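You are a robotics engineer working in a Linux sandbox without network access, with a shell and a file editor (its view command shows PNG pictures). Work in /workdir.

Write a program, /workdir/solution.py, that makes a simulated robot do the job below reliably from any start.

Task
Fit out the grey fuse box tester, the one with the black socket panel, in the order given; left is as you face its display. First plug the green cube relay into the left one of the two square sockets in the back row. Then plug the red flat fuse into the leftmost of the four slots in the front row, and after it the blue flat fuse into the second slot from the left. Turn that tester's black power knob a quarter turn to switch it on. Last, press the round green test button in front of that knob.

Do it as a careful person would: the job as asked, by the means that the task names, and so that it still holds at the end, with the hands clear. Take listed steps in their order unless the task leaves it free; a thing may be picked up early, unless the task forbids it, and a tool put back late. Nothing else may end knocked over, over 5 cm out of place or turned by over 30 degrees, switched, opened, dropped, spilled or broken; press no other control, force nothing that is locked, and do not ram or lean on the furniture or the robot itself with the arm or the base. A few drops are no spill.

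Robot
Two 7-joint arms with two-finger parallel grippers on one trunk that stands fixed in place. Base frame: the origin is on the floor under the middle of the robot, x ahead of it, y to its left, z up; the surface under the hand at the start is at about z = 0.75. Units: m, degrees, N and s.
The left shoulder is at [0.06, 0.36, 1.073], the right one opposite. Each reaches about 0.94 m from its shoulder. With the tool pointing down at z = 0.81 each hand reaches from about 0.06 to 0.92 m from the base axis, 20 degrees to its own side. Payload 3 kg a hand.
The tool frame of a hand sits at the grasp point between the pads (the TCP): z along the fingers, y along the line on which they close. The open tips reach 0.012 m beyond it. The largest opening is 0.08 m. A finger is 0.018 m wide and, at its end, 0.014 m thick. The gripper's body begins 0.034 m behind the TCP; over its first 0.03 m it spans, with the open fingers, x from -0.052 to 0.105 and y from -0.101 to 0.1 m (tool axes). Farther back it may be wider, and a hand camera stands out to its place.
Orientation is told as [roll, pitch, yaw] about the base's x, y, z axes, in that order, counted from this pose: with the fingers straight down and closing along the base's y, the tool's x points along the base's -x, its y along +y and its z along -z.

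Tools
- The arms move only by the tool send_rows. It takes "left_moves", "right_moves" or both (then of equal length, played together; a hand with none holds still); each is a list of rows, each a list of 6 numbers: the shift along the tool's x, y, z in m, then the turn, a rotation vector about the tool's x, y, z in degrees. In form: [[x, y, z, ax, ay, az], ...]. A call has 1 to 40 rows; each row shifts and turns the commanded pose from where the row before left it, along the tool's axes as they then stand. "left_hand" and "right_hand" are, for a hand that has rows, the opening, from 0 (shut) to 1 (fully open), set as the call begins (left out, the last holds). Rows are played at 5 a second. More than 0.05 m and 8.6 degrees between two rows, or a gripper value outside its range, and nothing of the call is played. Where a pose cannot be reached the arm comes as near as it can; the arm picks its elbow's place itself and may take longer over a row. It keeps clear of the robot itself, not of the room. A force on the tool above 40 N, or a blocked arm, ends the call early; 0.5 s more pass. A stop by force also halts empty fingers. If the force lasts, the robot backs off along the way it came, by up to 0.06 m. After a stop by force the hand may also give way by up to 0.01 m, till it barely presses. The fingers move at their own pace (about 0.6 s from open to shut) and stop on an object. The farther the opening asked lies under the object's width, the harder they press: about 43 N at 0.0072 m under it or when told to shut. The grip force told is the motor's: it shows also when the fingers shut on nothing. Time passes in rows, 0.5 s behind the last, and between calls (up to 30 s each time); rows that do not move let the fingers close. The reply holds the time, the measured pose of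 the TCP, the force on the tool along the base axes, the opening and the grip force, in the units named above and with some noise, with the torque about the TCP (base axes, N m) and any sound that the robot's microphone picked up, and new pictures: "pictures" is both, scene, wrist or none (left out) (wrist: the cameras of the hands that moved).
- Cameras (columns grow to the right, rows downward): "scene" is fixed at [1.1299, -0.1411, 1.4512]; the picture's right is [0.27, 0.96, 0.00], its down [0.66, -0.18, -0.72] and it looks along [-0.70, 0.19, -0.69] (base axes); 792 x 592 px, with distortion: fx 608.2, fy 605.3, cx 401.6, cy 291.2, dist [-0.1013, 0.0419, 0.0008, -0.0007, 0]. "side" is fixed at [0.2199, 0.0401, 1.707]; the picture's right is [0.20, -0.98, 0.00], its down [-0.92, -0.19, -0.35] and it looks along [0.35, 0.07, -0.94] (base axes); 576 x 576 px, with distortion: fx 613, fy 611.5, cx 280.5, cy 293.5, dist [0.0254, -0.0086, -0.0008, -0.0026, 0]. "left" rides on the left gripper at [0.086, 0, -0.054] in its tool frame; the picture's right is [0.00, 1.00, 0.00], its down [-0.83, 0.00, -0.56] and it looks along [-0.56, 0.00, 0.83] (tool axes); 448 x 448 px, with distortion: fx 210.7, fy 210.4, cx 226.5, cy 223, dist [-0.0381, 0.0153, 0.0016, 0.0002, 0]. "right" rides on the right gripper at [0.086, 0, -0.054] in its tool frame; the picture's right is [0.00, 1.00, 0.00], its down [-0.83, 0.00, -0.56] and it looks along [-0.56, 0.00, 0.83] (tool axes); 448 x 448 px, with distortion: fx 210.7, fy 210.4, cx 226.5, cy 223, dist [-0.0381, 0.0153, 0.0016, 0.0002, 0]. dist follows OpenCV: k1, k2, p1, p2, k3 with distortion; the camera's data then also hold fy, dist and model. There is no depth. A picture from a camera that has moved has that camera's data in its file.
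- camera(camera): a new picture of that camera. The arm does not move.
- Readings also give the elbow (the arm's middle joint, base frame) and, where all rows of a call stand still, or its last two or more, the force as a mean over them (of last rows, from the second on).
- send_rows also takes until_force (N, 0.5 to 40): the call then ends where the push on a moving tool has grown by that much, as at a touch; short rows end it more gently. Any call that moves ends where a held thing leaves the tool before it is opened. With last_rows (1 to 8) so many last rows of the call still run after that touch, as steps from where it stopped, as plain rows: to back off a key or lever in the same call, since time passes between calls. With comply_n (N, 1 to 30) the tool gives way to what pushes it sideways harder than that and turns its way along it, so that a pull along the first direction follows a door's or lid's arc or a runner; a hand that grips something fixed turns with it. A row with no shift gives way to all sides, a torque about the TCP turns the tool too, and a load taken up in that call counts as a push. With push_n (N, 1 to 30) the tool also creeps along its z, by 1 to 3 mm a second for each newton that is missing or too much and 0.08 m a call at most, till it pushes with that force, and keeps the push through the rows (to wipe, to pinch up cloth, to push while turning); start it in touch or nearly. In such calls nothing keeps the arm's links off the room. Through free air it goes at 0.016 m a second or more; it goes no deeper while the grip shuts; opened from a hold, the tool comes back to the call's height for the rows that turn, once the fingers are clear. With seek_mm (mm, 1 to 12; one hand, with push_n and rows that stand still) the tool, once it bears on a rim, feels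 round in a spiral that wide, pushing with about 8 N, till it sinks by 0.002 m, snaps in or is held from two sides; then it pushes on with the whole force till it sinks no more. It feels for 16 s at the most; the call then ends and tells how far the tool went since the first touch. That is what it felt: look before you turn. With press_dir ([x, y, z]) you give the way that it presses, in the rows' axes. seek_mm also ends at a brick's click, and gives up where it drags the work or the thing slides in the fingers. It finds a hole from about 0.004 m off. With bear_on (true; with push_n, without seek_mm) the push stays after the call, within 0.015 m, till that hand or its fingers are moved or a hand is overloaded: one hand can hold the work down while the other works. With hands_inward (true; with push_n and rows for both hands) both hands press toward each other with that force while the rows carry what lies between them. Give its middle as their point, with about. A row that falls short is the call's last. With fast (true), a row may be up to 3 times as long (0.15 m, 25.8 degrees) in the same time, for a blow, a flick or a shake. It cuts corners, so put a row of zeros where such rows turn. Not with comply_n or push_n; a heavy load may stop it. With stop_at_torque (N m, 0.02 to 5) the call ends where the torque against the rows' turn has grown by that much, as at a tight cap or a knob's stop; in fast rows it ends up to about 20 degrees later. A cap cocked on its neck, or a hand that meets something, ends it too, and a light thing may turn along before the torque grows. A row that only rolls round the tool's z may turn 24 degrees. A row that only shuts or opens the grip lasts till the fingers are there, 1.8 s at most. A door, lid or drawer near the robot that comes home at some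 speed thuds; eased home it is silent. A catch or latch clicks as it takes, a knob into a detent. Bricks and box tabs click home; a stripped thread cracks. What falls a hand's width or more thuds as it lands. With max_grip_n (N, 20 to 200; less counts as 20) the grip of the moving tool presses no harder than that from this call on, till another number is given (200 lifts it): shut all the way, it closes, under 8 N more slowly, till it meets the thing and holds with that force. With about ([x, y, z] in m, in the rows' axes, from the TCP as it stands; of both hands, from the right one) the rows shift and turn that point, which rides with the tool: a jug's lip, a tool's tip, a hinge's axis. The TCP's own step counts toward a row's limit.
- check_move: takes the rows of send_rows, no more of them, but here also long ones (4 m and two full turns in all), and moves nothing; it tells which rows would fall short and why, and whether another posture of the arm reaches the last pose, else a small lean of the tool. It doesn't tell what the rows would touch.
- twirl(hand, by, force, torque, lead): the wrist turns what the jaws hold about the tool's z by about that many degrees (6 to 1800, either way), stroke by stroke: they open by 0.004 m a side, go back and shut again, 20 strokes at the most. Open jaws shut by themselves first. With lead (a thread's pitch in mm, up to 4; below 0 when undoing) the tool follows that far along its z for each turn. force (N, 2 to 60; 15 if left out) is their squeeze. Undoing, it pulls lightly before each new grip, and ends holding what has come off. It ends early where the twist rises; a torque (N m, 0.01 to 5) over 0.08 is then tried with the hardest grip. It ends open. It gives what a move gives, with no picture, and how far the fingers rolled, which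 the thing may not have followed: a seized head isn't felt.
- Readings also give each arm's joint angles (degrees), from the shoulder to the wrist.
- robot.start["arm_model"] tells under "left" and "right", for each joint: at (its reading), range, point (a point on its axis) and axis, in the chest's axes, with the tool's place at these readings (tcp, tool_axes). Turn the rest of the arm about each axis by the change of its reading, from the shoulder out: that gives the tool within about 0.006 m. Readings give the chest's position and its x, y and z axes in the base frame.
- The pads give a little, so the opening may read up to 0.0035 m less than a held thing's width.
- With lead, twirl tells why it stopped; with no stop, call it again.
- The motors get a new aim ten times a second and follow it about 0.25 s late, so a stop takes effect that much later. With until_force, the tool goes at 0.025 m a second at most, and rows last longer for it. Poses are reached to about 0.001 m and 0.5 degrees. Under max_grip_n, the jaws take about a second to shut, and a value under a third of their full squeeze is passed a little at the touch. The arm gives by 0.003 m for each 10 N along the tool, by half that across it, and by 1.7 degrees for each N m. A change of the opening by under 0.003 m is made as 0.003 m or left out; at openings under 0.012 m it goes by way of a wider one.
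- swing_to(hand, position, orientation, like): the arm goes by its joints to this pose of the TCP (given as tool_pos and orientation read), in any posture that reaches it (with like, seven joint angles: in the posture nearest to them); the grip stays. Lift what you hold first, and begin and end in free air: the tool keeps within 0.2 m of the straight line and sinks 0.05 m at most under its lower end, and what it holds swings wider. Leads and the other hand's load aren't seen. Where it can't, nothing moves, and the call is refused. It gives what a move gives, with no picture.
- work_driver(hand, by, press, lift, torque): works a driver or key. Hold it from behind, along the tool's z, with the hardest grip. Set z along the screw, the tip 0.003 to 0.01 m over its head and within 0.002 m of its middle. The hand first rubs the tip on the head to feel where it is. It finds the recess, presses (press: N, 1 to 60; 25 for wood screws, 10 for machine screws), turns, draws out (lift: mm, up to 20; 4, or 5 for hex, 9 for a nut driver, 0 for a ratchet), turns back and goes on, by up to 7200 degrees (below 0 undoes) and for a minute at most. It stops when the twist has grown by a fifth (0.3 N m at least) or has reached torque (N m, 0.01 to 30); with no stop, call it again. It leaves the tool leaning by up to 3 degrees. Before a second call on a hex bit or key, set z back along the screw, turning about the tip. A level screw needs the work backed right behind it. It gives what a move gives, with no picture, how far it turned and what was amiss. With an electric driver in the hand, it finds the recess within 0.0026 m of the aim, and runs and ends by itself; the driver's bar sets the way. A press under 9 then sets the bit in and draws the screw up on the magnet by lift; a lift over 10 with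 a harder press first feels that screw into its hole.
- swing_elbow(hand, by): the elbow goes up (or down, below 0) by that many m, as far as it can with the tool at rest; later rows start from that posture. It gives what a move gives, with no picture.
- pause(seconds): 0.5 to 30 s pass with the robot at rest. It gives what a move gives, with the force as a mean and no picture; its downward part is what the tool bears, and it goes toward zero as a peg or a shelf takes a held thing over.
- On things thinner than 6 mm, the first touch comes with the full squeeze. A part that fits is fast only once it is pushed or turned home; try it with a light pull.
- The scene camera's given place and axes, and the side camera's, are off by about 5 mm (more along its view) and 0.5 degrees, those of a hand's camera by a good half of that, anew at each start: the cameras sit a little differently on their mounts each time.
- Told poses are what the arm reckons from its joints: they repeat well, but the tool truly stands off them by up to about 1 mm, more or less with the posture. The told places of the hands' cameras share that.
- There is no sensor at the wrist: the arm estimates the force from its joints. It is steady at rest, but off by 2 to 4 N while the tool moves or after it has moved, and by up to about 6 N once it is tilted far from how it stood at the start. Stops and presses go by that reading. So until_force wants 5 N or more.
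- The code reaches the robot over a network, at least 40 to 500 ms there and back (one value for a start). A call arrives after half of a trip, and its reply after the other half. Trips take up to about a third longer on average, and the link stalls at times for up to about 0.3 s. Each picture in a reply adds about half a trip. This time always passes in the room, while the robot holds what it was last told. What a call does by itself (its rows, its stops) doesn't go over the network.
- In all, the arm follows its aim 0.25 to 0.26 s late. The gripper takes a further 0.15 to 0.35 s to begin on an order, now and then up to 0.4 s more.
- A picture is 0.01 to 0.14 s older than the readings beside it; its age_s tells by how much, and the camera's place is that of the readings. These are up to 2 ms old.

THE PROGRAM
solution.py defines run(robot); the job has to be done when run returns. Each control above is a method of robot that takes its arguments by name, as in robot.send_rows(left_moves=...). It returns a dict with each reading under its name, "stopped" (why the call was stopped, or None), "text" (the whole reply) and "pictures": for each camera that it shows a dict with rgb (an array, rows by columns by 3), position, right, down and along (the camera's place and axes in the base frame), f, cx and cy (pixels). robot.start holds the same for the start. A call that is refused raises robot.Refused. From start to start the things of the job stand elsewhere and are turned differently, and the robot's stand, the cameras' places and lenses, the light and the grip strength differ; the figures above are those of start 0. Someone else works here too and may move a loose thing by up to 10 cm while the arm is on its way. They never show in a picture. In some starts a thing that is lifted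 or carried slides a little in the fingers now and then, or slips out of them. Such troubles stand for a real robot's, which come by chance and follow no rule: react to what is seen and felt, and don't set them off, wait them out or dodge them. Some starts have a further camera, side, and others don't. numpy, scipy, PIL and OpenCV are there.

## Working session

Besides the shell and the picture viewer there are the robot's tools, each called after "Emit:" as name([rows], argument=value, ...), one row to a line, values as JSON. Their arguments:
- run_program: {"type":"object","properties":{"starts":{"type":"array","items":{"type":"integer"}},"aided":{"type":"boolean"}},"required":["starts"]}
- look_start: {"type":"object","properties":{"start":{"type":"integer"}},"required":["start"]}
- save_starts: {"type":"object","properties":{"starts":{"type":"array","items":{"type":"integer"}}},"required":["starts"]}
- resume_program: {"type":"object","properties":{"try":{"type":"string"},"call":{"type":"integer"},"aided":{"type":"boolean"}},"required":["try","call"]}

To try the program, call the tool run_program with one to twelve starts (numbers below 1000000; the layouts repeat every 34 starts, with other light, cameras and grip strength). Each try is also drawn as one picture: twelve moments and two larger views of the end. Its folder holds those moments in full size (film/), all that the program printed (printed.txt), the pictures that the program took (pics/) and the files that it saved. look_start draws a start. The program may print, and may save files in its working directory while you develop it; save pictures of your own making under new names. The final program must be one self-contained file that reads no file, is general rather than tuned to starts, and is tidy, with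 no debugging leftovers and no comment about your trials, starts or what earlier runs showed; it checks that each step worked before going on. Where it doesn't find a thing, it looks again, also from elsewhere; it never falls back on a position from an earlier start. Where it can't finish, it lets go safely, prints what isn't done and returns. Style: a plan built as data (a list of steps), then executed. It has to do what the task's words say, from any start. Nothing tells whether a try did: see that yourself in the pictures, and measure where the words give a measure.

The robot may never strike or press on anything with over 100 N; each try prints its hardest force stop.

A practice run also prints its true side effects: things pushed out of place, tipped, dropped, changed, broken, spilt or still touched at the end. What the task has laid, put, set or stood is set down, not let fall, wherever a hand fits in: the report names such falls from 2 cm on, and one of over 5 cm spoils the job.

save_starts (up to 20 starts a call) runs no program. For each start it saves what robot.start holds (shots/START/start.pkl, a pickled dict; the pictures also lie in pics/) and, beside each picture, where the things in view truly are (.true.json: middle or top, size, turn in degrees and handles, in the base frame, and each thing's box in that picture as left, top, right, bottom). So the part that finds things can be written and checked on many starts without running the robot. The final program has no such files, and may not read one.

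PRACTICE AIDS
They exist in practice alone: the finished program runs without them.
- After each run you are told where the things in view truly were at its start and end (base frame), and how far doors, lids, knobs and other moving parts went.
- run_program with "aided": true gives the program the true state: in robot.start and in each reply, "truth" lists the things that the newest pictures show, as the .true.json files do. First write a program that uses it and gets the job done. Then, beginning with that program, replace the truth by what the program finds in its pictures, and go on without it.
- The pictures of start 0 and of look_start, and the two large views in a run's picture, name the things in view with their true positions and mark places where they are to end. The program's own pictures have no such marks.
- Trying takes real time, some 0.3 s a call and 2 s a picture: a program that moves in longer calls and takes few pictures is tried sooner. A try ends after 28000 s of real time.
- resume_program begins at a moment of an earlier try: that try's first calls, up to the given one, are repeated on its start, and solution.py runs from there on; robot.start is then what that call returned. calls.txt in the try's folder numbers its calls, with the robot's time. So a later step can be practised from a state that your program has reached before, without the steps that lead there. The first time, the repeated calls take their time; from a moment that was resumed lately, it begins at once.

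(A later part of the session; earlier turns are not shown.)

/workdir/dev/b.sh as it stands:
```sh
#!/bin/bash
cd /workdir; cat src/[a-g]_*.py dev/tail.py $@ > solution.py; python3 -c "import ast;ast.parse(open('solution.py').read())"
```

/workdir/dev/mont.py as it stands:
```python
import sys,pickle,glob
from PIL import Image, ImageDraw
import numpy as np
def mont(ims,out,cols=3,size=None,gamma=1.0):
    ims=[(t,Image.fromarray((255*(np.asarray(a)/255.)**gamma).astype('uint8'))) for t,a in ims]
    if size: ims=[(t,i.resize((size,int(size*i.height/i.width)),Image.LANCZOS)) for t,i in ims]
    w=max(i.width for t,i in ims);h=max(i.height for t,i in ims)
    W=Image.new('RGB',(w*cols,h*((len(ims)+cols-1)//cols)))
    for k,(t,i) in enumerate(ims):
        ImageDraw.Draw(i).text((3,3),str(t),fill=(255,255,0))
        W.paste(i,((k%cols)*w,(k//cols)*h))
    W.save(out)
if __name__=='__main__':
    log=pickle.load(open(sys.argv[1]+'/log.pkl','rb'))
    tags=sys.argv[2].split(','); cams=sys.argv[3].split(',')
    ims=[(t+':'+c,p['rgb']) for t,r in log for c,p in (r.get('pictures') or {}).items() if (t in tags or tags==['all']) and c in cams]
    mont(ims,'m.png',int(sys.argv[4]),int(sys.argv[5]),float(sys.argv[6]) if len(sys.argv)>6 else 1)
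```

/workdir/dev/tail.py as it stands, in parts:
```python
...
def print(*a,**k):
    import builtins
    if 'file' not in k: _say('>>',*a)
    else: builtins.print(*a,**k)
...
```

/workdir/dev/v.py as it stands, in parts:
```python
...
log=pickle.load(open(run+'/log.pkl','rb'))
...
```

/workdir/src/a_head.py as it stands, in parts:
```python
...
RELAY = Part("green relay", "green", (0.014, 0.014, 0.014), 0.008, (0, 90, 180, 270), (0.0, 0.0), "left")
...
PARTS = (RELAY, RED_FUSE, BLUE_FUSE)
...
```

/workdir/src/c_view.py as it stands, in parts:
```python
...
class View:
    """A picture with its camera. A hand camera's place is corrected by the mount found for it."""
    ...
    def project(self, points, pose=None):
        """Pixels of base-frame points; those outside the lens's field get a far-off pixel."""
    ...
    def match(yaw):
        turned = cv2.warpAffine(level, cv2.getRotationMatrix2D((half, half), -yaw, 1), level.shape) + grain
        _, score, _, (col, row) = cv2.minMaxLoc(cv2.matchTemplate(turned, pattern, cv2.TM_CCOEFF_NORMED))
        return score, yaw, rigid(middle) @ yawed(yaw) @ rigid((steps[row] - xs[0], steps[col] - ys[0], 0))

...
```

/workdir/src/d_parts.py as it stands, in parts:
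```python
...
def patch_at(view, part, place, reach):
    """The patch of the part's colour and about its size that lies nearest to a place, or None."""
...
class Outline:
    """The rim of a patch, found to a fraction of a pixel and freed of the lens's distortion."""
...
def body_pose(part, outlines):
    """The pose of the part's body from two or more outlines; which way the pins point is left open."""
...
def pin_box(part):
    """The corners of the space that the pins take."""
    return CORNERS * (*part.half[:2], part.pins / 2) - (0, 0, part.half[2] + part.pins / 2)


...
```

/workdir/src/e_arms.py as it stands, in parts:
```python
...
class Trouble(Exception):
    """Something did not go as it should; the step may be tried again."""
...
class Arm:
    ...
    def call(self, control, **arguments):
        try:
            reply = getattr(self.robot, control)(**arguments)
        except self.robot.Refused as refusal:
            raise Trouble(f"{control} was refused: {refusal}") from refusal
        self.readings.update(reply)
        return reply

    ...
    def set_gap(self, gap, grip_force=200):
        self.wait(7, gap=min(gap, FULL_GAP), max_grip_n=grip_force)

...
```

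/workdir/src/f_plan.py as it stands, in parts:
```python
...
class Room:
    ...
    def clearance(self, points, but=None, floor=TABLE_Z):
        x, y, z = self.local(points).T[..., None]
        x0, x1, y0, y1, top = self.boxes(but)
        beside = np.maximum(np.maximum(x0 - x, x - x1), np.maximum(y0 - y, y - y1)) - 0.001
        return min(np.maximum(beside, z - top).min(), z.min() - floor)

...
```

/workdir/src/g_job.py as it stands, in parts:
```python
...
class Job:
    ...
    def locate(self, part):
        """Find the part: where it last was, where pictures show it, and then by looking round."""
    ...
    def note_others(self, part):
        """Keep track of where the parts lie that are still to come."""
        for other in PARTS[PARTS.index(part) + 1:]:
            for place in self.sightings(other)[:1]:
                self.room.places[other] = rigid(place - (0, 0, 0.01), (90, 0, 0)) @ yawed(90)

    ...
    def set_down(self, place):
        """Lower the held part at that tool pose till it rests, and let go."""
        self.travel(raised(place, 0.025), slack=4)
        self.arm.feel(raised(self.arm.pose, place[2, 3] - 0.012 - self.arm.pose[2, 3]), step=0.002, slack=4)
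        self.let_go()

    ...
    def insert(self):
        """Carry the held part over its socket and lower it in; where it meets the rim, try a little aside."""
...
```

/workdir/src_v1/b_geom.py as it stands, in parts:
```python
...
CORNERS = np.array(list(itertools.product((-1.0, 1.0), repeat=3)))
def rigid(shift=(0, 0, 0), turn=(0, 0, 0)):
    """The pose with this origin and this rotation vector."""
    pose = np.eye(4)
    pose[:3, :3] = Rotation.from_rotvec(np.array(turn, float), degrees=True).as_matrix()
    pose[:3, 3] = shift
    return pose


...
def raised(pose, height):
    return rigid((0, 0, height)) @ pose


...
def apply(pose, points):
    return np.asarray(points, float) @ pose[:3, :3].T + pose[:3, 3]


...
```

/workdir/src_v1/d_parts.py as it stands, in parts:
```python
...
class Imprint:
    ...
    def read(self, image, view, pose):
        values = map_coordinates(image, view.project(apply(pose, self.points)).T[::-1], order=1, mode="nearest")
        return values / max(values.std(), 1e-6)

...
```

View /workdir/runs/019_start6/film.png

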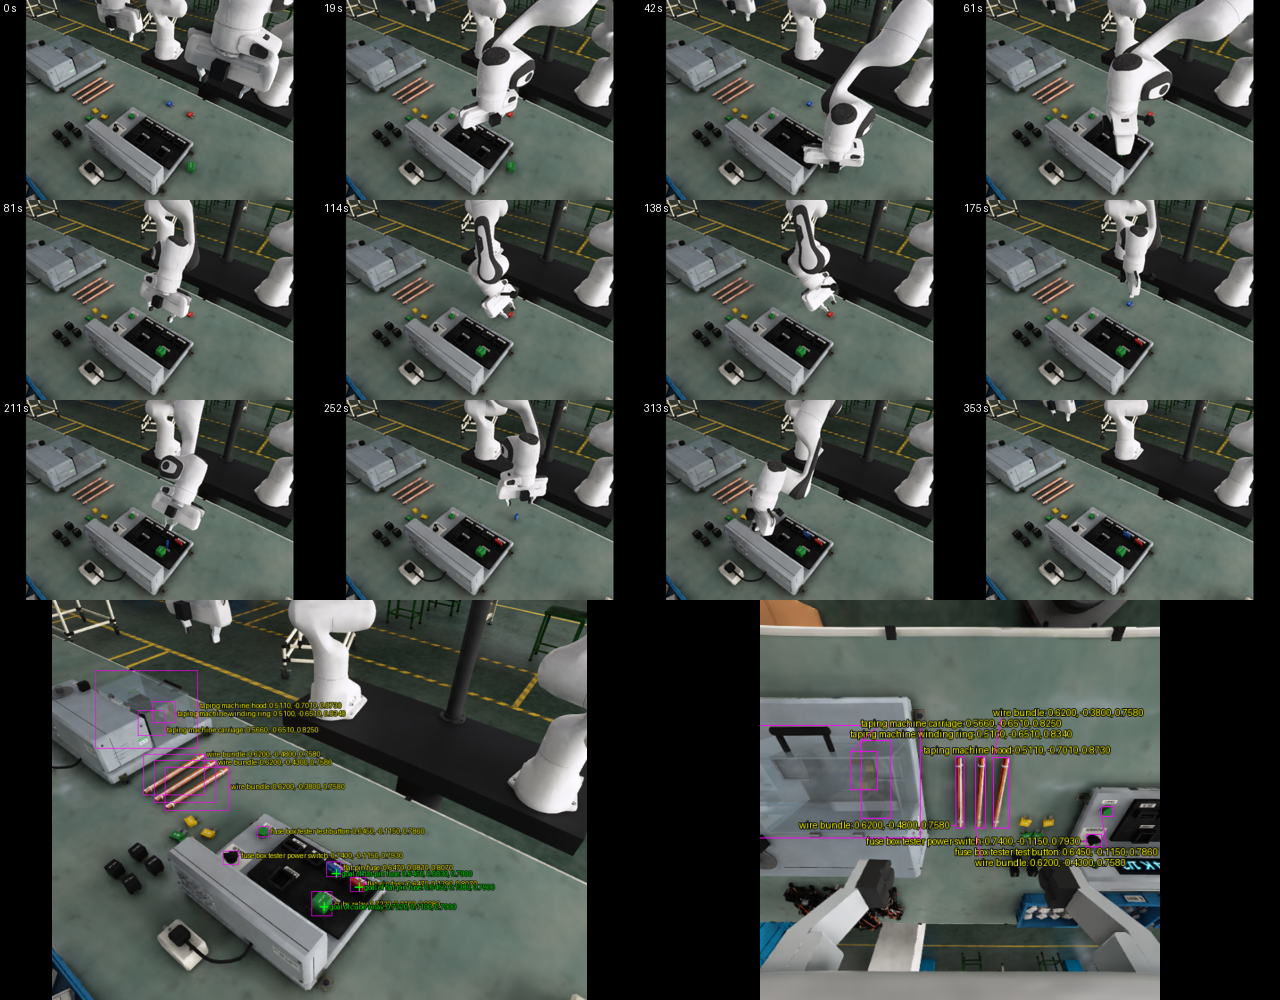

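```bash
cd /workdir; sed -n 1,200p runs/019_start6/out.txt | grep -v 'fit \[' | cut -c1-200 | sed -n 10,60p; echo; grep -v 'fit \[' runs/019_start4/out.txt | cut -c1-200 | sed -n 1,50p
```

```text
#43 let go: vs seat [1.2, -0.9, -0.3] err [-0.3, 0.7, -1.1] yaw 0.0 tilt 0
#53 examine green relay [0.723, 0.11, 0.811] seated
>> done: plug in the green relay
   #64 right hand would fall short: row 2 (row 2: the arm is stretched; short by 0.009 m and 5.0 degrees; no clear posture reaches the la
#72 calib right [-2.1, -2.2, 2.5, -0.0, -0.0, -0.0] tester [0.7221, 0.1096, 0.7906] -0.2
#80 examine red fuse [0.453, 0.076, 0.754] ('[0.4502, 0.0766, 0.7551] z-axis [-0.01, -1.0, -0.0] y-yaw -0.8', True, 'err [0.3, -0.4, 1.1] yaw 180.0 tilt 90')
#81 choose [(-91, [-0.0, 50.0]), (0, [0.0, -40.0])] [-10.9, 0.0, 8.0] 45.0 True True square
   #91 t117 r [0.4498, 0.0686, 0.7648] [0.3, 1.1, -2.0] 0.0354 stopped in row 1 (right hand): the force on the tool passed its limit at 40 N (the readings are from after the 
>> plug in the red fuse: the right hand was stopped: stopped in row 1 (right hand): the force on the tool passed its limit at 40 N (the readings are from after the stop); the commanded pose is now the
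#100 examine red fuse [0.45, 0.077, 0.755] ('[0.4493, 0.0764, 0.7551] z-axis [-0.02, -1.0, -0.0] y-yaw -1.1', True, 'err [0.4, -0.6, 1.1] yaw 180.0 tilt 90')
#101 choose [(-91, [-0.0, 50.0]), (0, [0.0, -40.0])] [-10.9, 0.0, 8.0] 45.0 True True square
   #110 t146 r [0.449, 0.0687, 0.765] [0.6, 0.8, -0.9] 0.0447 stopped in row 6 (right hand): touch 
#112 picked gap 0.0281 held [-3.4, 0.0, 13.2] err [-0.6, -0.4, -0.2] yaw 179.0 tilt 90
#115 tester_in [0.0, 0.2, 0.0, 0.0, 0.0, -0.0]
#115 load slid [0.0, -0.5, 0.5] now err [-0.1, -0.0, 1.1] yaw -90.0 tilt 1
   #116 t158 r [0.6342, 0.1384, 0.8399] [-1.4, -1.0, 0.0] 0.0 stopped in row 1 (right hand): the held thing left the tool 
>> plug in the red fuse: the right hand was stopped: stopped in row 1 (right hand): the held thing left the tool; the commanded pose is now the measured one
   #117 t159 r [0.6342, 0.1385, 0.8399] [-1.4, -1.0, 0.0] 0.0 stopped in row 1 (right hand): the held thing left the tool 
>> plug in the red fuse: the right hand was stopped: stopped in row 1 (right hand): the held thing left the tool; the commanded pose is now the measured one
#127 examine red fuse [0.645, 0.138, 0.801] seated
>> done: plug in the red fuse
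#135 examine blue fuse [0.444, -0.04, 0.756] ('[0.4503, -0.0435, 0.7551] z-axis [-0.02, -1.0, -0.0] y-yaw -1.0', True, 'err [0.4, -0.5, 1.1] yaw 180.0 tilt 90')
#136 choose [(-91, [-0.0, 50.0]), (0, [0.0, -40.0])] [-10.9, 0.0, 8.0] 45.0 True True square
   #145 t199 r [0.4501, -0.0509, 0.7648] [-1.8, -0.4, -0.7] 0.0449 stopped in row 6 (right hand): touch 
#147 picked gap 0.0281 held [-3.9, -0.0, 13.2] err [-0.1, -0.3, -0.4] yaw 180.0 tilt 90
   #148 t209 r [0.6344, 0.082, 0.8517] [-1.3, 0.0, -0.1] 0.0099 stopped in row 30 (right hand): the held thing left the tool 
>> plug in the blue fuse: the right hand was stopped: stopped in row 30 (right hand): the held thing left the tool; the commanded pose is now the measured one
#158 examine blue fuse [0.646, 0.082, 0.801] ('[0.678, 0.1081, 0.8062] z-axis [-0.85, -0.52, -0.02] y-yaw 40.1', False, 'err [-0.9, 0.2, 2.3] yaw -149.0 tilt 90')
#159 choose [(30, [0.0, 0.0]), (0, [0.0, 0.0])] [0.0, -9.0, -0.2] 15.6 False False rough
#166 picked gap 0.0083 held [-0.1, 0.0, 9.4] err [-0.8, 0.8, 1.2] yaw -60.0 tilt 90
   #168 t241 r [0.4518, 0.1112, 0.7757] [-1.5, -0.2, 1.3] 0.0083 stopped in row 16 (right hand): touch 
#168 let go: vs seat [-193.2, 28.3, -47.3] err [-1.1, 0.4, 1.4] yaw -129.0 tilt 90
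#178 examine blue fuse [0.452, 0.111, 0.766] ('[0.4525, 0.1109, 0.7651] z-axis [-1.0, 0.0, -0.0] y-yaw -5.6', True, 'err [-0.5, -0.1, 1.1] yaw 180.0 tilt 90')
#179 choose [(0, [-0.0, -40.0]), (-90, [-0.0, 50.0])] [0.0, -11.5, 8.0] 25.0 False True square
#188 picked gap 0.0083 held [1.2, 0.0, 14.0] err [-0.4, -0.5, 0.0] yaw 83.0 tilt 90
#191 tester_in [-0.2, 0.1, 0.1, 0.0, 0.0, 0.0]
#191 load slid [0.5, 1.3, -1.2] now err [-0.3, 1.4, -0.8] yaw 89.0 tilt 1
   #194 t281 r [0.6448, 0.0706, 0.8218] [-2.2, -0.5, 0.0] 0.0083 stopped in row 12 (right hand): touch 
#194 offer short -1.1
#194 let go: vs seat [-0.2, -0.8, 0.2] err [-0.2, 0.1, 0.8] yaw 90.0 tilt 1
#204 examine blue fuse [0.645, 0.082, 0.814] seated
>> done: plug in the blue fuse
#208 pointer 46
   #221 t324 r [0.7221, -0.0962, 0.8084] [-1.4, -2.4, 0.9] 0.0242 stopped in row 18 (right hand): touch ['heard: click']
#226 pointer -44
#230 display lit 0.314 None
>> done: turn the power knob
   #234 t339 r [0.6449, -0.1156, 0.7983] [-0.8, -1.6, 2.9] 0.0  ['heard: click']
#240 display lit 0.309 0.27
>> done: press the test button
>> done: take the hands away

>> done: find the tester
#18 calib left [-0.2, 0.1, 3.0, 0.3, -0.1, 0.2] tester [0.7223, 0.0597, 0.7907] -0.1
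#26 examine green relay [0.72, 0.177, 0.765] ('[0.7359, 0.1655, 0.7727] z-axis [-0.0, 0.0, 1.0] y-yaw 155.5', True, 'err [0.9, -0.5, 0.7] yaw -114.0 tilt 0')
#27 choose [(-25, [-0.0, -0.0]), (0, [-0.0, 0.0])] [-0.0, 6.0, 8.0] 36.0 False True square
>> plug in the green relay: the green relay is no longer where it was
#41 examine green relay [0.736, 0.166, 0.773] ('[0.7921, 0.2104, 0.7705] z-axis [0.07, 0.01, -1.0] y-yaw -35.3', False, 'err [0.8, 0.4, 6.5] yaw -124.0 tilt 0')
   #42 left hand would fall short: row 3, 4, 5, 6 (row 3: the arm is stretched; short by 0.012 m and 15.0 degrees; another posture of the
   #43 left hand would fall short: row 3, 4, 5, 6 (row 3: the arm is stretched; short by 0.012 m and 15.0 degrees; another posture of the
   #44 left hand would fall short: row 3, 4, 5, 6, 7 (row 3: the arm is stretched; short by 0.012 m and 15.0 degrees; another posture of 
   #45 left hand would fall short: row 5, 6, 7, 8, 9, 10, 11, 12, 13, 14, 15, 16, 17, 18 (row 5: joint 7 at its end (1 is at the shoulder
#46 choose [(144, [-3.0, 53.0]), (0, [-0.0, -40.0])] [0.0, -14.5, -1.9] 44.0 True False square
#56 picked gap 0.0274 held [9.9, 0.0, 11.0] err [0.0, 0.1, 5.7] yaw -125.0 tilt 1
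   #58 t92 l [0.4506, 0.2119, 0.7797] [0.9, 0.5, 2.6] 0.0274 stopped in row 14 (left hand): touch 
#58 let go: vs seat [-272.3, 152.2, -47.7] err [-5.9, -0.0, -0.1] yaw 91.0 tilt 93
#68 examine green relay [0.45, 0.212, 0.765] ('[0.4485, 0.2119, 0.7647] z-axis [0.0, -0.0, -1.0] y-yaw -90.5', True, 'err [-3.5, -0.1, 4.7] yaw 91.0 tilt 90')
#69 choose [(0, [-0.0, 50.0]), (0, [-0.0, -40.0])] [11.5, 0.0, -1.4] 44.0 True False square
   #78 t124 l [0.4603, 0.2115, 0.7651] [-2.0, 0.0, -0.4] 0.0437 stopped in row 6 (left hand): touch 
#80 picked gap 0.0277 held [6.8, -0.0, 9.8] err [-3.1, -0.4, 4.5] yaw 90.0 tilt 90
   #82 t136 l [0.451, 0.21, 0.7765] [0.1, 0.3, 1.6] 0.0275 stopped in row 16 (left hand): touch 
#82 let go: vs seat [-270.3, 150.3, -48.1] err [-4.0, -0.0, -3.4] yaw 90.0 tilt 180
#92 examine green relay [0.452, 0.21, 0.765] ('[0.453, 0.2103, 0.7647] z-axis [0.0, -0.0, -1.0] y-yaw -91.4', True, 'err [1.0, 0.3, 0.7] yaw 90.0 tilt 180')
#93 choose [(-1, [-0.0, 50.0]), (0, [-0.0, -40.0])] [11.5, 0.0, -1.4] 44.0 True False square
   #102 t169 l [0.4646, 0.2105, 0.7647] [-1.7, -0.7, 0.1] 0.0437 stopped in row 6 (left hand): touch 
#104 picked gap 0.0281 held [5.8, -0.0, 9.9] err [1.1, -0.3, 0.0] yaw 90.0 tilt 180
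   #106 t181 l [0.4521, 0.21, 0.7763] [0.6, 1.4, 2.8] 0.0281 stopped in row 15 (left hand): touch 
#106 let go: vs seat [-268.3, 150.3, -47.7] err [-0.0, 0.1, 1.0] yaw 90.0 tilt 90
#116 examine green relay [0.454, 0.21, 0.765] ('[0.4546, 0.2098, 0.7647] z-axis [1.0, -0.02, 0.0] y-yaw 88.7', True, 'err [0.6, -0.1, 0.7] yaw 90.0 tilt 90')
#117 choose [(-1, [-0.0, 50.0]), (0, [-0.0, -40.0])] [-1.4, 0.0, 14.0] 44.0 True True square
   #126 t214 l [0.4686, 0.2101, 0.7649] [-1.0, -0.4, -1.4] 0.0439 stopped in row 6 (left hand): touch 
#128 picked gap 0.0274 held [7.8, 0.0, 11.7] err [0.7, 0.0, 0.3] yaw 90.0 tilt 90
#131 tester_in [-0.0, 0.3, -0.2, 0.0, 0.0, -0.0]
#131 load slid [-0.0, 0.9, 0.0] now err [-0.3, 0.9, 1.1] yaw 90.0 tilt 1
   #134 t228 l [0.7206, 0.0585, 0.8269] [0.5, 0.3, 2.4] 0.0274 stopped in row 12 (left hand): touch 
#134 offer short 0.4
#134 let go: vs seat [-0.2, -1.3, 0.2] err [-0.9, -0.6, 0.9] yaw 90.0 tilt 0
>> plug in the green relay: the green relay is still not in its socket
#145 examine green relay [0.722, 0.058, 0.813] seated
>> done: plug in the green relay
#163 calib right [0.1, -3.2, -3.4, 0.1, -0.0, 0.2] tester [0.7222, 0.059, 0.7901] -0.2
#171 examine red fuse [0.446, 0.043, 0.756] ('[0.4507, 0.0261, 0.7546] z-axis [-0.0, -1.0, -0.0] y-yaw -0.3', True, 'err [0.7, -0.9, 0.6] yaw -180.0 tilt 90')
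#172 choose [(-90, [-0.0, 50.0]), (0, [0.0, -40.0])] [-10.9, 0.0, 8.0] 45.0 True True square
   #179 t296 r [0.4505, 0.0181, 0.7643] [0.1, -1.2, 3.3] 0.045 stopped in row 6 (right hand): touch 
#181 picked gap 0.0281 held [-3.5, 0.0, 13.4] err [0.2, -0.7, -0.8] yaw -180.0 tilt 90
#184 tester_in [0.2, 0.1, 0.1, 0.0, 0.0, -0.0]
#184 load slid [0.0, 0.0, -0.0] now err [0.8, -0.9, -0.4] yaw -90.0 tilt 0
   #187 t313 r [0.6345, 0.0883, 0.8211] [-0.5, -1.8, 2.6] 0.0281 stopped in row 12 (right hand): touch 
#187 offer short -0.1
#187 let go: vs seat [0.5, 1.1, 0.1] err [0.8, -0.7, 0.1] yaw -90.0 tilt 0
#197 examine red fuse [0.646, 0.088, 0.813] seated
>> done: plug in the red fuse
```

```bash
cd /workdir; python3 - <<'EOF'
import pickle,numpy as np
L=pickle.load(open('runs/019_start6/log.pkl','rb'))
for i in list(range(84,93))+list(range(112,124)):
    n,k,r=L[i]
    if n=='send_rows':
        print(i,{a:(b if 'moves' not in a else (len(b),np.round(np.sum(b,axis=0),4).tolist())) for a,b in k.items()},r['right_tool_pos'],r['right_orientation'],r['right_contact_force'],r['right_finger_gap'],(r['stopped'] or '')[:200])
    else: print(i,n)
EOF
```

```text
84 {'right_moves': (1, [0.0002, -0.0002, -0.0002, -0.0809, -0.1004, 0.2352])} [0.4495, 0.0684, 0.8113] [-0.5, 49.8, -91.3] [0.2, -0.5, -2.6] 0.045 
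85 {'right_moves': (1, [0.0, 0.0, 0.0, 0.0, 0.0, 0.0])} [0.4497, 0.0683, 0.8113] [-0.4, 49.8, -91.3] [0.2, -0.4, -2.4] 0.045 
86 camera
87 {'right_moves': (1, [0.0002, -0.0, 0.0007, 0.5365, 0.2024, -0.7917])} [0.4493, 0.0687, 0.8113] [0.2, 50.1, -89.8] [-0.5, 0.4, -1.2] 0.045 
88 {'right_moves': (1, [-0.0, 0.0004, 0.0004, -0.0113, -0.0951, 0.1744])} [0.4503, 0.0694, 0.8113] [-0.4, 49.8, -90.3] [-0.7, -0.5, -1.7] 0.045 
89 {'right_moves': (11, [-0.0319, -0.0005, 0.0263, -0.2284, 0.2047, -0.1476]), 'until_force': 6} [0.4496, 0.0695, 0.7694] [-0.1, 50.0, -90.3] [-0.2, 1.0, -1.5] 0.045 
90 {'right_moves': (6, [-0.0052, 0.0001, 0.0037, 0.0718, 0.0051, -0.1466]), 'until_force': 6} [0.4499, 0.0685, 0.7647] [0.0, 50.1, -90.2] [-1.7, -1.1, 2.9] 0.045 
91 {'right_moves': (7, [0.0, 0.0, 0.0, 0.0, 0.0, 0.0]), 'max_grip_n': 200, 'right_hand': 0.0} [0.4498, 0.0686, 0.7648] [-0.3, 50.1, -90.3] [0.3, 1.1, -2.0] 0.0354 stopped in row 1 (right hand): the force on the tool passed its limit at 40 N (the readings are from after the stop); the commanded pose is now the measured one
92 {'right_moves': (4, [0.0888, -0.0004, -0.0743, -0.0, -0.0, 0.0])} [0.4489, 0.0678, 0.8802] [-0.3, 50.0, -90.4] [-0.6, 0.1, -1.2] 0.0354 
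112 {'right_moves': (7, [0.0, 0.0, 0.0, 0.0, 0.0, 0.0]), 'max_grip_n': 200, 'right_hand': 0.0} [0.4491, 0.0687, 0.766] [0.4, 49.7, -90.7] [0.6, 0.7, -1.7] 0.0281 
113 {'right_moves': (29, [-0.0064, 0.1648, -0.0314, 7.2087, -89.4492, -81.5557])} [0.6337, 0.1386, 0.8514] [0.3, -39.8, -0.1] [-1.4, 0.8, -1.1] 0.0281 
114 {'right_moves': (1, [0.0, 0.0, 0.0, 0.0, 0.0, 0.0])} [0.6338, 0.1384, 0.8516] [0.4, -39.8, -0.2] [-1.5, 0.9, -0.9] 0.0281 
115 camera
116 {'right_moves': (1, [0.0071, 0.0002, 0.009, 0.4078, -0.2, 0.0086])} [0.6342, 0.1384, 0.8399] [-0.2, -40.1, 0.1] [-1.4, -1.0, 0.0] 0.0 stopped in row 1 (right hand): the held thing left the tool; the commanded pose is now the measured one
117 {'right_moves': (7, [0.0, 0.0, 0.0, 0.0, 0.0, 0.0]), 'max_grip_n': 200, 'right_hand': 0.0} [0.6342, 0.1385, 0.8399] [-0.2, -40.1, 0.1] [-1.4, -1.0, 0.0] 0.0 stopped in row 1 (right hand): the held thing left the tool; the commanded pose is now the measured one
118 {'right_moves': (7, [0.0, 0.0, 0.0, 0.0, 0.0, 0.0]), 'max_grip_n': 200, 'right_hand': 0.0} [0.6342, 0.1385, 0.8399] [-0.2, -40.1, 0.1] [-1.5, -1.1, 0.0] 0.0 
119 {'right_moves': (2, [-0.0262, -0.0001, -0.0311, -0.0, -0.0, 0.0])} [0.6335, 0.138, 0.8807] [-0.1, -40.1, 0.1] [-1.9, 0.1, 0.6] 0.0 
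120 check_move
121 {'right_moves': (12, [-0.0242, 0.0015, -0.0128, 17.0008, 35.1187, 41.145]), 'right_hand': 1.0} [0.6512, 0.1335, 0.9023] [-0.1, -5.1, -45.1] [-0.1, 0.7, -0.3] 0.0799 
122 {'right_moves': (1, [0.0, 0.0, 0.0, 0.0, 0.0, 0.0])} [0.6515, 0.1333, 0.9025] [-0.1, -5.1, -45.0] [-0.1, 0.7, -0.5] 0.0799 
123 camera
```

```bash
cd /workdir; cat dev/v.py; python3 - <<'EOF'
import pickle,numpy as np
L=pickle.load(open('runs/019_start4/log.pkl','rb'))
print([i for i,(n,k,r) in enumerate(L) if n=='camera'][:30])
EOF
```

```text
"""python3 dev/v.py RUN i,j,k [crop l,t,r,b] [cols size]"""
import sys,glob,pickle
sys.path.insert(0,'dev')
from mont import mont
run=sorted(glob.glob('runs/'+sys.argv[1]+'*'))[-1]
log=pickle.load(open(run+'/log.pkl','rb'))
ims=[]
for i in map(int,sys.argv[2].split(',')):
    while not log[i][2].get('pictures'): i-=1
    p=list(log[i][2]['pictures'].values())[0]['rgb']
    if len(sys.argv)>3 and sys.argv[3]!='-':
        l,t,r,b=map(int,sys.argv[3].split(','));p=p[t:b,l:r]
    ims.append((i,p))
mont(ims,'m.png',int(sys.argv[4]) if len(sys.argv)>4 else 3,int(sys.argv[5]) if len(sys.argv)>5 else 448,0.8)
[6, 10, 14, 18, 22, 26, 32, 37, 41, 51, 64, 68, 74, 88, 92, 98, 112, 116, 122, 131, 141, 145, 151, 155, 159, 163, 167, 171, 175, 184]
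```

```bash
cd /workdir; python3 dev/v.py 019_start4 37,41,64,68,88,92,112,116 146,100,306,260 4 320
```

```text
(no output)
```

View /workdir/m.png

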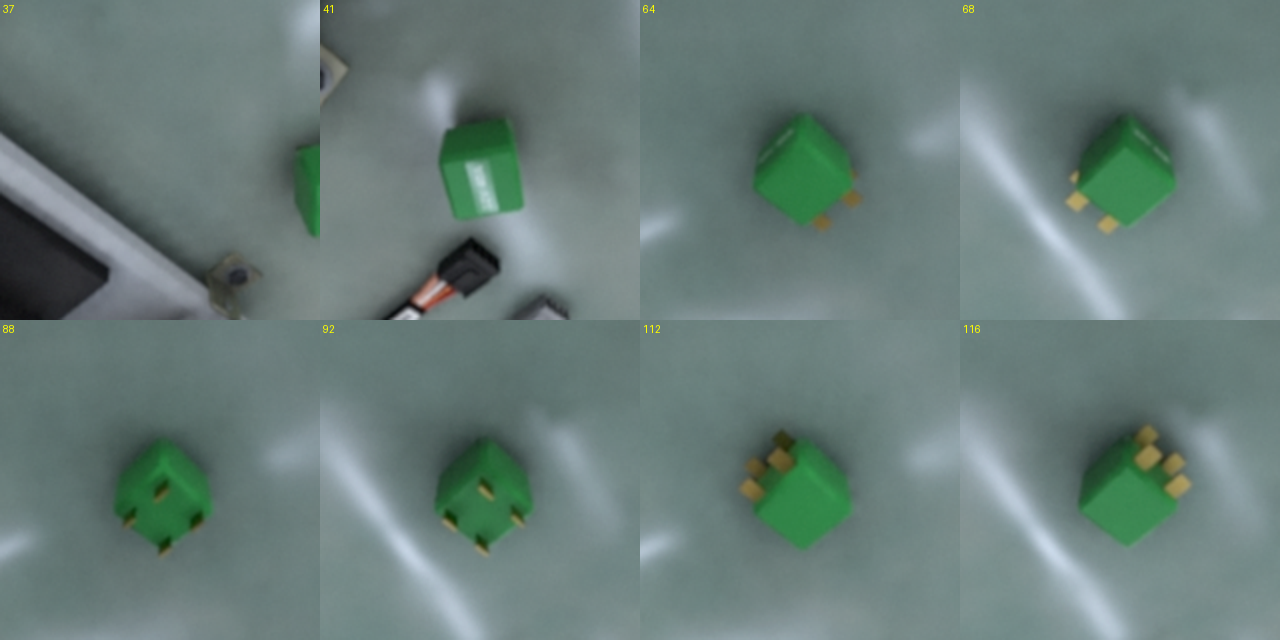

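```bash
cd /workdir; python3 dev/v.py 019_start6 76,80,131,135,154,158,174,178 146,100,306,260 4 320; cat > /tmp/t.py <<'EOF'
import pickle,glob,re,sys
exec(''.join(open(f).read() for f in sorted(glob.glob('src/[a-f]_*.py'))))
def tex(part,pose,views,w):
    found=[]
    for view in views:
        mask = np.zeros(view.grey.shape, np.uint8)
        for corners, value in ((pin_box(part), 1), (CORNERS * (np.array(part.half) + 0.0025), 0)):
            cv2.fillConvexPoly(mask, cv2.convexHull(np.int32(np.round(view.project(apply(pose, corners))))), value)
        smooth = np.log(cv2.GaussianBlur(view.rgb, (0, 0), 0.8) + 20)
        smooth=smooth-w*smooth.mean(axis=2,keepdims=True)
        found.extend(np.linalg.norm(np.concatenate(np.gradient(smooth, axis=(0, 1)), axis=2)[mask > 0], axis=1))
    return float(np.sum(found)) / (len(found) + 60)
for run in sorted(glob.glob('runs/01[6-9]_start*')):
    try: L=pickle.load(open(run+'/log.pkl','rb'))
    except: continue
    mounts={}
    for n,k,r in L:
        if 'calib' in k: mounts[k['calib'][0]]=k['calib'][1]
    for line in open(run+'/out.txt'):
        m=re.match(r"#(\d+) examine (\w+ \w+) .*\('\[(.*?)\] z-axis (\[.*?\]).*(err.*)'",line)
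        if not m: continue
        part=[p for p in PARTS if p.name==m[2]][0]
        if part is not RELAY and '[0.4' in m[3][:4] : pass
        i=int(m[1]); place=np.array(eval(m[3]))
        if part is RELAY and 'tilt 0' in m[5]: continue
        if part is not RELAY and not (abs(place[2]-0.755)>0.002 or '019_start6' in run): continue
        cams=[j for j in range(i+1) if L[j][0]=='camera'][-2:]
        views=[View(L[j][2]['pictures'][L[j][1]['camera']],mounts.get(L[j][1]['camera'])) for j in cams]
        try:
            outs=[Outline(v,patch_at(v,part,place,0.03),part.colour) for v in views]
        except Exception as e: continue
        pose=body_pose(part,outs)
        flips = [(0, 0, 0), (180, 0, 0)] + [(90, 0, 0), (-90, 0, 0), (0, 90, 0), (0, -90, 0)] * (part is RELAY)
        turns = sorted((pose @ rigid(turn=flip) for flip in flips), key=lambda t: t[2, 2])
        print(run[5:],i,part.name,m[5],*[np.round([tex(part,t,views,w)*100 for t in turns if abs(t[2,2])<0.7],1) for w in (0,0.8,1)])
EOF
python3 /tmp/t.py
```

```text
016_start3 138 red fuse err [36.8, 0.2, -29.1] yaw -91.0 tilt 9 [] [] []
016_start3 159 red fuse err [-0.4, -0.6, 0.1] yaw -95.0 tilt 180 [] [] []
016_start3 180 red fuse err [-0.4, -0.1, 0.1] yaw -95.0 tilt 180 [] [] []
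016_start3 201 red fuse err [0.4, -0.4, 0.1] yaw -95.0 tilt 180 [] [] []
016_start3 223 red fuse err [-0.4, -0.4, 0.1] yaw -95.0 tilt 180 [] [] []
016_start3 244 red fuse err [-0.3, 0.0, 0.1] yaw -95.0 tilt 180 [] [] []
016_start3 265 red fuse err [-0.3, -0.2, 0.1] yaw -94.0 tilt 180 [] [] []
016_start3 286 red fuse err [-0.3, 0.3, 0.1] yaw -94.0 tilt 180 [] [] []
016_start3 307 red fuse err [-0.0, 0.0, 0.1] yaw -94.0 tilt 180 [] [] []
016_start3 328 red fuse err [-0.7, -0.1, 0.1] yaw -94.0 tilt 180 [] [] []
016_start3 349 red fuse err [0.6, -0.0, 0.1] yaw -94.0 tilt 180 [] [] []
016_start3 370 red fuse err [-0.2, -0.0, 0.1] yaw -93.0 tilt 179 [] [] []
016_start3 392 red fuse err [-0.3, 0.1, 0.1] yaw -94.0 tilt 179 [] [] []
016_start3 413 red fuse err [0.5, -0.2, 0.1] yaw -94.0 tilt 180 [] [] []
016_start3 434 red fuse err [0.3, -0.4, 0.1] yaw -94.0 tilt 180 [] [] []
016_start3 455 red fuse err [0.3, 0.2, 0.1] yaw -94.0 tilt 180 [] [] []
016_start3 475 red fuse err [0.1, 0.2, 0.1] yaw -93.0 tilt 180 [] [] []
016_start3 496 red fuse err [-0.0, -0.8, 0.1] yaw -93.0 tilt 180 [] [] []
016_start3 517 red fuse err [0.4, -0.1, 0.1] yaw -93.0 tilt 180 [] [] []
016_start3 537 red fuse err [0.3, -0.7, 0.1] yaw -92.0 tilt 180 [] [] []
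016_start3 558 red fuse err [0.0, -0.0, 0.1] yaw -92.0 tilt 180 [] [] []
016_start3 579 red fuse err [-0.8, 0.2, 0.1] yaw -91.0 tilt 179 [] [] []
016_start3 600 red fuse err [-0.7, -0.5, 0.1] yaw -92.0 tilt 180 [] [] []
016_start3 618 red fuse err [-0.5, -0.2, 0.1] yaw -91.0 tilt 180 [] [] []
016_start3 640 red fuse err [0.1, -0.7, 0.1] yaw -91.0 tilt 180 [] [] []
016_start3 661 red fuse err [-0.2, -0.1, 0.1] yaw -91.0 tilt 180 [] [] []
016_start3 682 red fuse err [0.4, -0.5, 0.1] yaw -90.0 tilt 179 [] [] []
016_start3 701 red fuse err [-0.1, -0.2, 0.1] yaw -90.0 tilt 180 [] [] []
016_start3 723 red fuse err [0.2, 0.3, 0.1] yaw -91.0 tilt 180 [] [] []
016_start3 744 red fuse err [-0.4, -0.4, 0.1] yaw -91.0 tilt 179 [] [] []
016_start3 765 red fuse err [0.2, 0.0, 0.1] yaw -91.0 tilt 180 [] [] []
016_start3 786 red fuse err [0.2, -0.2, 0.1] yaw -90.0 tilt 179 [] [] []
016_start3 808 red fuse err [-0.5, -0.4, 0.1] yaw -90.0 tilt 180 [] [] []
016_start3 825 red fuse err [-0.4, -0.2, 0.1] yaw -90.0 tilt 180 [] [] []
016_start3 845 red fuse err [-0.1, 0.1, 0.1] yaw -180.0 tilt 180 [] [] []
016_start3 866 red fuse err [-0.2, -0.4, 0.1] yaw 100.0 tilt 180 [] [] []
016_start3 887 red fuse err [-0.3, 0.3, 0.1] yaw 69.0 tilt 180 [] [] []
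016_start3 909 red fuse err [-0.3, -1.0, 0.1] yaw 99.0 tilt 179 [] [] []
018_start12 165 green relay err [3.0, -0.3, 3.2] yaw 78.0 tilt 90 [ 9.7 10.8 12.3  7.8] [2.5 4.3 2.5 1.9] [1.2 3.5 0.4 0.8]
018_start12 187 green relay err [0.0, 0.4, 0.7] yaw 90.0 tilt 180 [2.5 5.  3.5 3.7] [0.8 1.3 1.  1. ] [0.6 0.8 0.6 0.6]
018_start12 226 green relay err [-0.2, 0.5, 0.7] yaw 91.0 tilt 90 [ 2.7  4.8  3.1 12.5] [0.8 1.3 0.9 7.8] [0.6 0.8 0.6 7.4]
018_start5 78 red fuse err [0.4, 0.2, 3.4] yaw -180.0 tilt 90 [11.3  3. ] [2.6 0.7] [1.1 0.3]
018_start5 112 blue fuse err [0.6, 0.3, 3.4] yaw -180.0 tilt 90 [12.3  3. ] [2.7 0.7] [1.  0.4]
018_start7 140 blue fuse err [2.8, -0.2, 11.9] yaw -90.0 tilt 13 [] [] []
018_start7 417 blue fuse err [3.9, -1.9, 11.7] yaw -104.0 tilt 21 [] [] []
018_start7 437 blue fuse err [4.8, -0.3, 10.7] yaw -90.0 tilt 25 [] [] []
019_start4 68 green relay err [-3.5, -0.1, 4.7] yaw 91.0 tilt 90 [6.3 3.2 3.3 4.6] [4.8 0.7 0.7 1. ] [4.6 0.3 0.3 0.3]
019_start4 92 green relay err [1.0, 0.3, 0.7] yaw 90.0 tilt 180 [1.8 3.4 3.  4.7] [0.5 0.7 0.7 1. ] [0.2 0.3 0.3 0.3]
019_start4 116 green relay err [0.6, -0.1, 0.7] yaw 90.0 tilt 90 [ 1.9  3.3  2.9 11.6] [0.4 0.7 0.6 6.7] [0.2 0.3 0.3 6.3]
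019_start6 80 red fuse err [0.3, -0.4, 1.1] yaw 180.0 tilt 90 [5.3 4.5] [1.7 1. ] [1.3 0.3]
019_start6 100 red fuse err [0.4, -0.6, 1.1] yaw 180.0 tilt 90 [5.1 4.3] [1.6 0.9] [1.2 0.3]
019_start6 135 blue fuse err [0.4, -0.5, 1.1] yaw 180.0 tilt 90 [5.8 4.4] [1.6 0.9] [0.9 0.3]
019_start6 158 blue fuse err [-0.9, 0.2, 2.3] yaw -149.0 tilt 90 [23.6  5.6] [6.7 1.4] [3.6 0.7]
019_start6 178 blue fuse err [-0.5, -0.1, 1.1] yaw 180.0 tilt 90 [4.  2.1] [0.9 0.5] [0.4 0.2]
```

View /workdir/m.png

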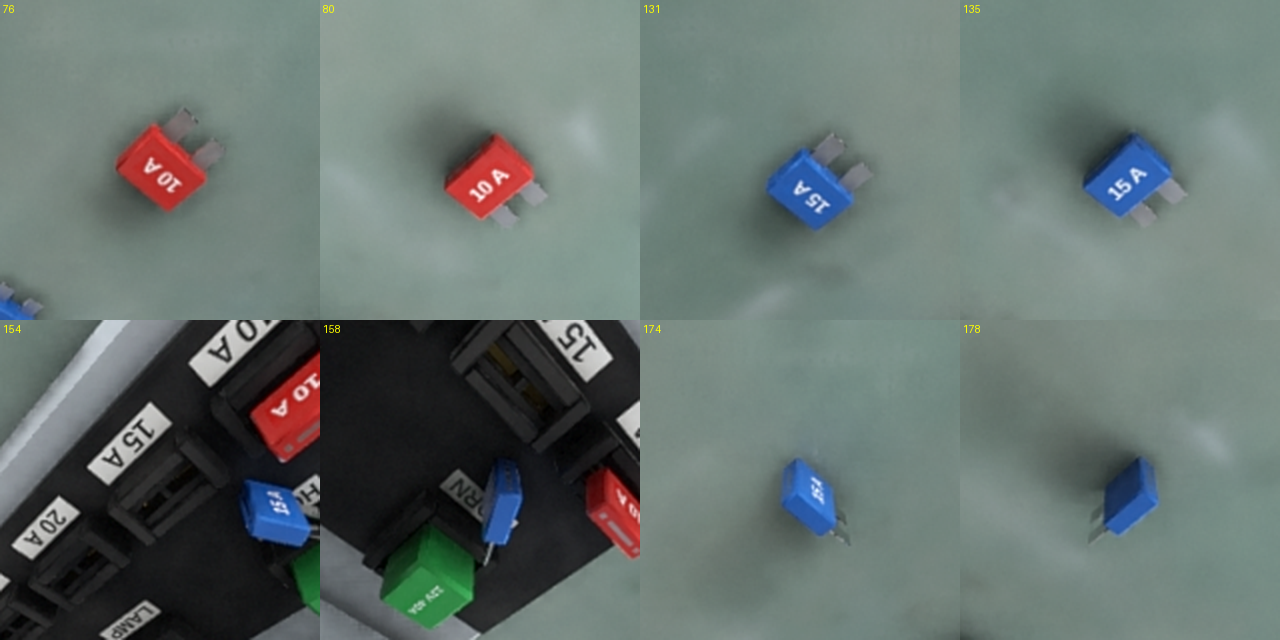

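```bash
cd /workdir; cat > /tmp/t.py <<'EOF'
import pickle,glob,re,sys
exec(''.join(open(f).read() for f in sorted(glob.glob('src/[a-f]_*.py'))))
def tex(part,pose,views,w,sig=0.8):
    found=[]
    for view in views:
        mask = np.zeros(view.grey.shape, np.uint8)
        for corners, value in ((pin_box(part), 1), (CORNERS * (np.array(part.half) + 0.0025), 0)):
            cv2.fillConvexPoly(mask, cv2.convexHull(np.int32(np.round(view.project(apply(pose, corners))))), value)
        smooth = np.log(cv2.GaussianBlur(view.rgb, (0, 0), sig) + 20)
        smooth=smooth-w*smooth.mean(axis=2,keepdims=True)
        found.extend(np.linalg.norm(np.concatenate(np.gradient(smooth, axis=(0, 1)), axis=2)[mask > 0], axis=1))
    return float(np.sum(found)) / (len(found) + 60)
R=[]
for run in sorted(glob.glob('runs/01[5-9]_start*')):
    try: L=pickle.load(open(run+'/log.pkl','rb'))
    except: continue
    mounts={};cnt=0
    for n,k,r in L:
        if 'calib' in k: mounts[k['calib'][0]]=k['calib'][1]
    for line in open(run+'/out.txt'):
        m=re.match(r"#(\d+) examine (\w+ \w+) .*\('\[(.*?)\] z-axis (\[.*?\]).*(err.*)'",line)
        if not m: continue
        part=[p for p in PARTS if p.name==m[2]][0]
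        i=int(m[1]); place=np.array(eval(m[3]));z=np.array(eval(m[4]))
        if part is RELAY or 'tilt 90' not in m[5] or cnt>3: continue
        err=np.array(eval(m[5][4:].split(']')[0]+']'))
        if np.linalg.norm(err)>5: continue
        cnt+=1
        cams=[j for j in range(i+1) if L[j][0]=='camera'][-2:]
        views=[View(L[j][2]['pictures'][L[j][1]['camera']],mounts.get(L[j][1]['camera'])) for j in cams]
        try:
            outs=[Outline(v,patch_at(v,part,place,0.03),part.colour) for v in views]
        except Exception as e: continue
        pose=body_pose(part,outs)
        turns=sorted([pose,pose@rigid(turn=(180,0,0))],key=lambda t:-t[:3,2]@z)
        r=[tex(part,turns[0],views,w,s)/tex(part,turns[1],views,w,s) for w,s in ((0,.8),(.8,.8),(.9,.8),(1,.8),(.9,1.1),(1,1.1))]
        R.append(r);print(run[5:],i,part.name,np.round(r,1))
print(np.min(R,axis=0),np.median(R,axis=0))
EOF
python3 /tmp/t.py
```

```text
015_start3 223 red fuse [2.2 2.3 2.3 2.4 2.7 3.2]
015_start3 243 red fuse [1.7 1.7 1.8 1.9 1.9 2.4]
015_start3 393 red fuse [2.8 2.6 2.4 2.2 2.6 2.6]
015_start3 545 red fuse [2.7 2.5 2.3 2.2 2.5 2.6]
016_start3 78 red fuse [2.1 2.2 2.3 2.3 2.5 3. ]
017_start3 26 red fuse [2.  2.2 2.3 2.4 2.6 3.2]
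017_start3 57 red fuse [2.1 2.2 2.2 2.4 2.6 3.1]
017_start3 78 red fuse [6.5 4.9 3.7 2.2 4.  2.4]
017_start3 99 red fuse [6.3 4.9 3.8 2.5 4.3 3. ]
018_start12 263 red fuse [1.6 1.9 2.2 2.9 2.4 3.7]
018_start12 298 blue fuse [1.8 1.9 2.1 2.5 2.1 2.8]
018_start17 77 red fuse [4.3 4.4 4.5 4.9 4.6 6. ]
018_start17 112 blue fuse [4.  4.  3.9 3.8 4.  4.4]
018_start17 127 blue fuse [3.5 3.6 3.9 4.6 3.9 5.4]
018_start17 154 blue fuse [4.  4.2 4.5 5.3 4.6 6.5]
018_start25 77 red fuse [2.5 2.7 3.  3.4 3.2 4.2]
018_start25 112 blue fuse [2.5 2.6 2.7 2.9 2.9 3.7]
018_start3 117 red fuse [2.1 2.2 2.3 2.4 2.6 3.1]
018_start3 138 red fuse [2.3 2.2 2.1 1.9 2.3 2.3]
018_start3 160 red fuse [1.8 2.2 2.5 2.9 2.8 3.8]
018_start3 195 blue fuse [2.2 2.  1.9 1.8 2.2 2.4]
018_start5 78 red fuse [3.8 3.7 3.6 3.4 3.9 4.4]
018_start5 112 blue fuse [4.1 3.7 3.4 2.9 3.6 3.5]
018_start7 78 red fuse [3.1 3.3 3.4 3.7 3.6 4.4]
018_start7 113 blue fuse [2.9 2.9 3.1 3.5 3.2 4.3]
018_start7 162 blue fuse [5.1 4.9 4.7 4.1 4.9 5.1]
018_start7 189 blue fuse [5.4 5.1 4.7 4.1 5.  5.3]
019_start1 96 red fuse [3.4 3.6 3.8 4.3 4.  5.4]
019_start1 132 blue fuse [3.8 3.6 3.4 3.1 3.6 3.8]
019_start11 80 red fuse [1.6 2.2 3.  4.8 3.1 6.1]
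019_start11 115 blue fuse [1.9 2.2 2.6 3.4 2.6 4. ]
019_start2 95 red fuse [3.8 3.6 3.5 3.3 3.8 4.3]
019_start2 129 blue fuse [4.2 3.8 3.3 2.7 3.7 3.4]
019_start4 171 red fuse [3.3 2.9 2.5 2.1 2.9 2.7]
019_start4 205 blue fuse [2.8 2.5 2.2 1.8 2.4 2.2]
019_start6 80 red fuse [1.2 1.8 2.6 4.5 2.6 5.5]
019_start6 100 red fuse [1.2 1.7 2.4 3.8 2.4 4.6]
019_start6 135 blue fuse [1.3 1.7 2.1 3.2 2.1 3.9]
019_start6 158 blue fuse [4.2 4.8 5.  4.9 5.8 6.4]
019_start7 94 red fuse [2.8 3.  3.3 3.8 3.4 4.6]
019_start7 130 blue fuse [3.1 3.1 3.1 3.1 3.2 3.8]
019_start8 104 red fuse [3.2 3.3 3.4 3.6 3.5 4.3]
019_start8 139 blue fuse [3.4 3.4 3.3 3.2 3.4 4. ]
019_start9 79 red fuse [2.9 2.8 2.7 2.6 3.1 3.4]
019_start9 113 blue fuse [3.5 3.1 2.7 2.3 3.1 2.9]
[1.17219076 1.66554621 1.8096058  1.79571972 1.94756978 2.22162035] [2.86895855 2.86036029 2.9744035  3.09363412 3.11181801 3.7710178 ]
```

```bash
cd /workdir; cat > /tmp/e3.py <<'EOF'
import sys; sys.path.insert(0,'dev'); from ed import sub
sub('d','''    """How busy the pictures are where the pins would show beside the body."""''','''    """How much the hue varies where the pins would show beside the body. Shadows and glare count little."""''')
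sub('d','''        smooth = np.log(cv2.GaussianBlur(view.rgb, (0, 0), 0.8) + 20)
        found.extend(np.linalg.norm(np.concatenate(np.gradient(smooth, axis=(0, 1)), axis=2)[mask > 0], axis=1))
''','''        hue = np.log(cv2.GaussianBlur(view.rgb, (0, 0), 1.1) + 20)
        hue -= 0.96 * hue.mean(axis=2, keepdims=True)
        found.extend(np.linalg.norm(np.concatenate(np.gradient(hue, axis=(0, 1)), axis=2)[mask > 0], axis=1))
''')
sub('g','''        if upright[2, 2] > 0.95 and abs(under - part.pins) < 0.003:
''','''        if upright[2, 2] > 0.95 and abs(pose[2, 3] - part.half[2] - part.pins - self.room.table) < 0.004:
''')
sub('g','''        under = body[:, 2].min() - self.room.table
        in_the_open = under < 0.004 and self.room.clearance(body, part, floor=-1.0) > 0.03
''','''        in_the_open = body[:, 2].min() < self.room.table + 0.004 and self.room.clearance(body, part, -1.0) > 0.03
''')
sub('g','busy < 1.5 * calm','busy < 2 * calm')
sub('g','raised(grasp, -0.003 * transfer.on_floor)','raised(grasp, -0.0055 * transfer.on_floor)')
sub('g','''        if self.load:
            self.arm.set_gap(0)
''','''        if self.load:
            self.arm.call("pause", seconds=1)       # the fingers may still be shutting
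''')
sub('g','''        for _ in range(4):
            found = self.locate(part)
            if found.seated:
                return
            self.note_others(part)
''','''        for handled in itertools.count():
            found = self.locate(part)
            if found.seated:
                return
            if handled == 4:
                raise Trouble(f"the {part.name} is still not in its socket")
            self.note_others(part)
''')
sub('g','''                self.set_down(transfer.place)
        raise Trouble(f"the {part.name} is still not in its socket")
''','''                self.set_down(transfer.place)
''')
EOF
python3 /tmp/e3.py; dev/b.sh
```

```text
(no output)
```

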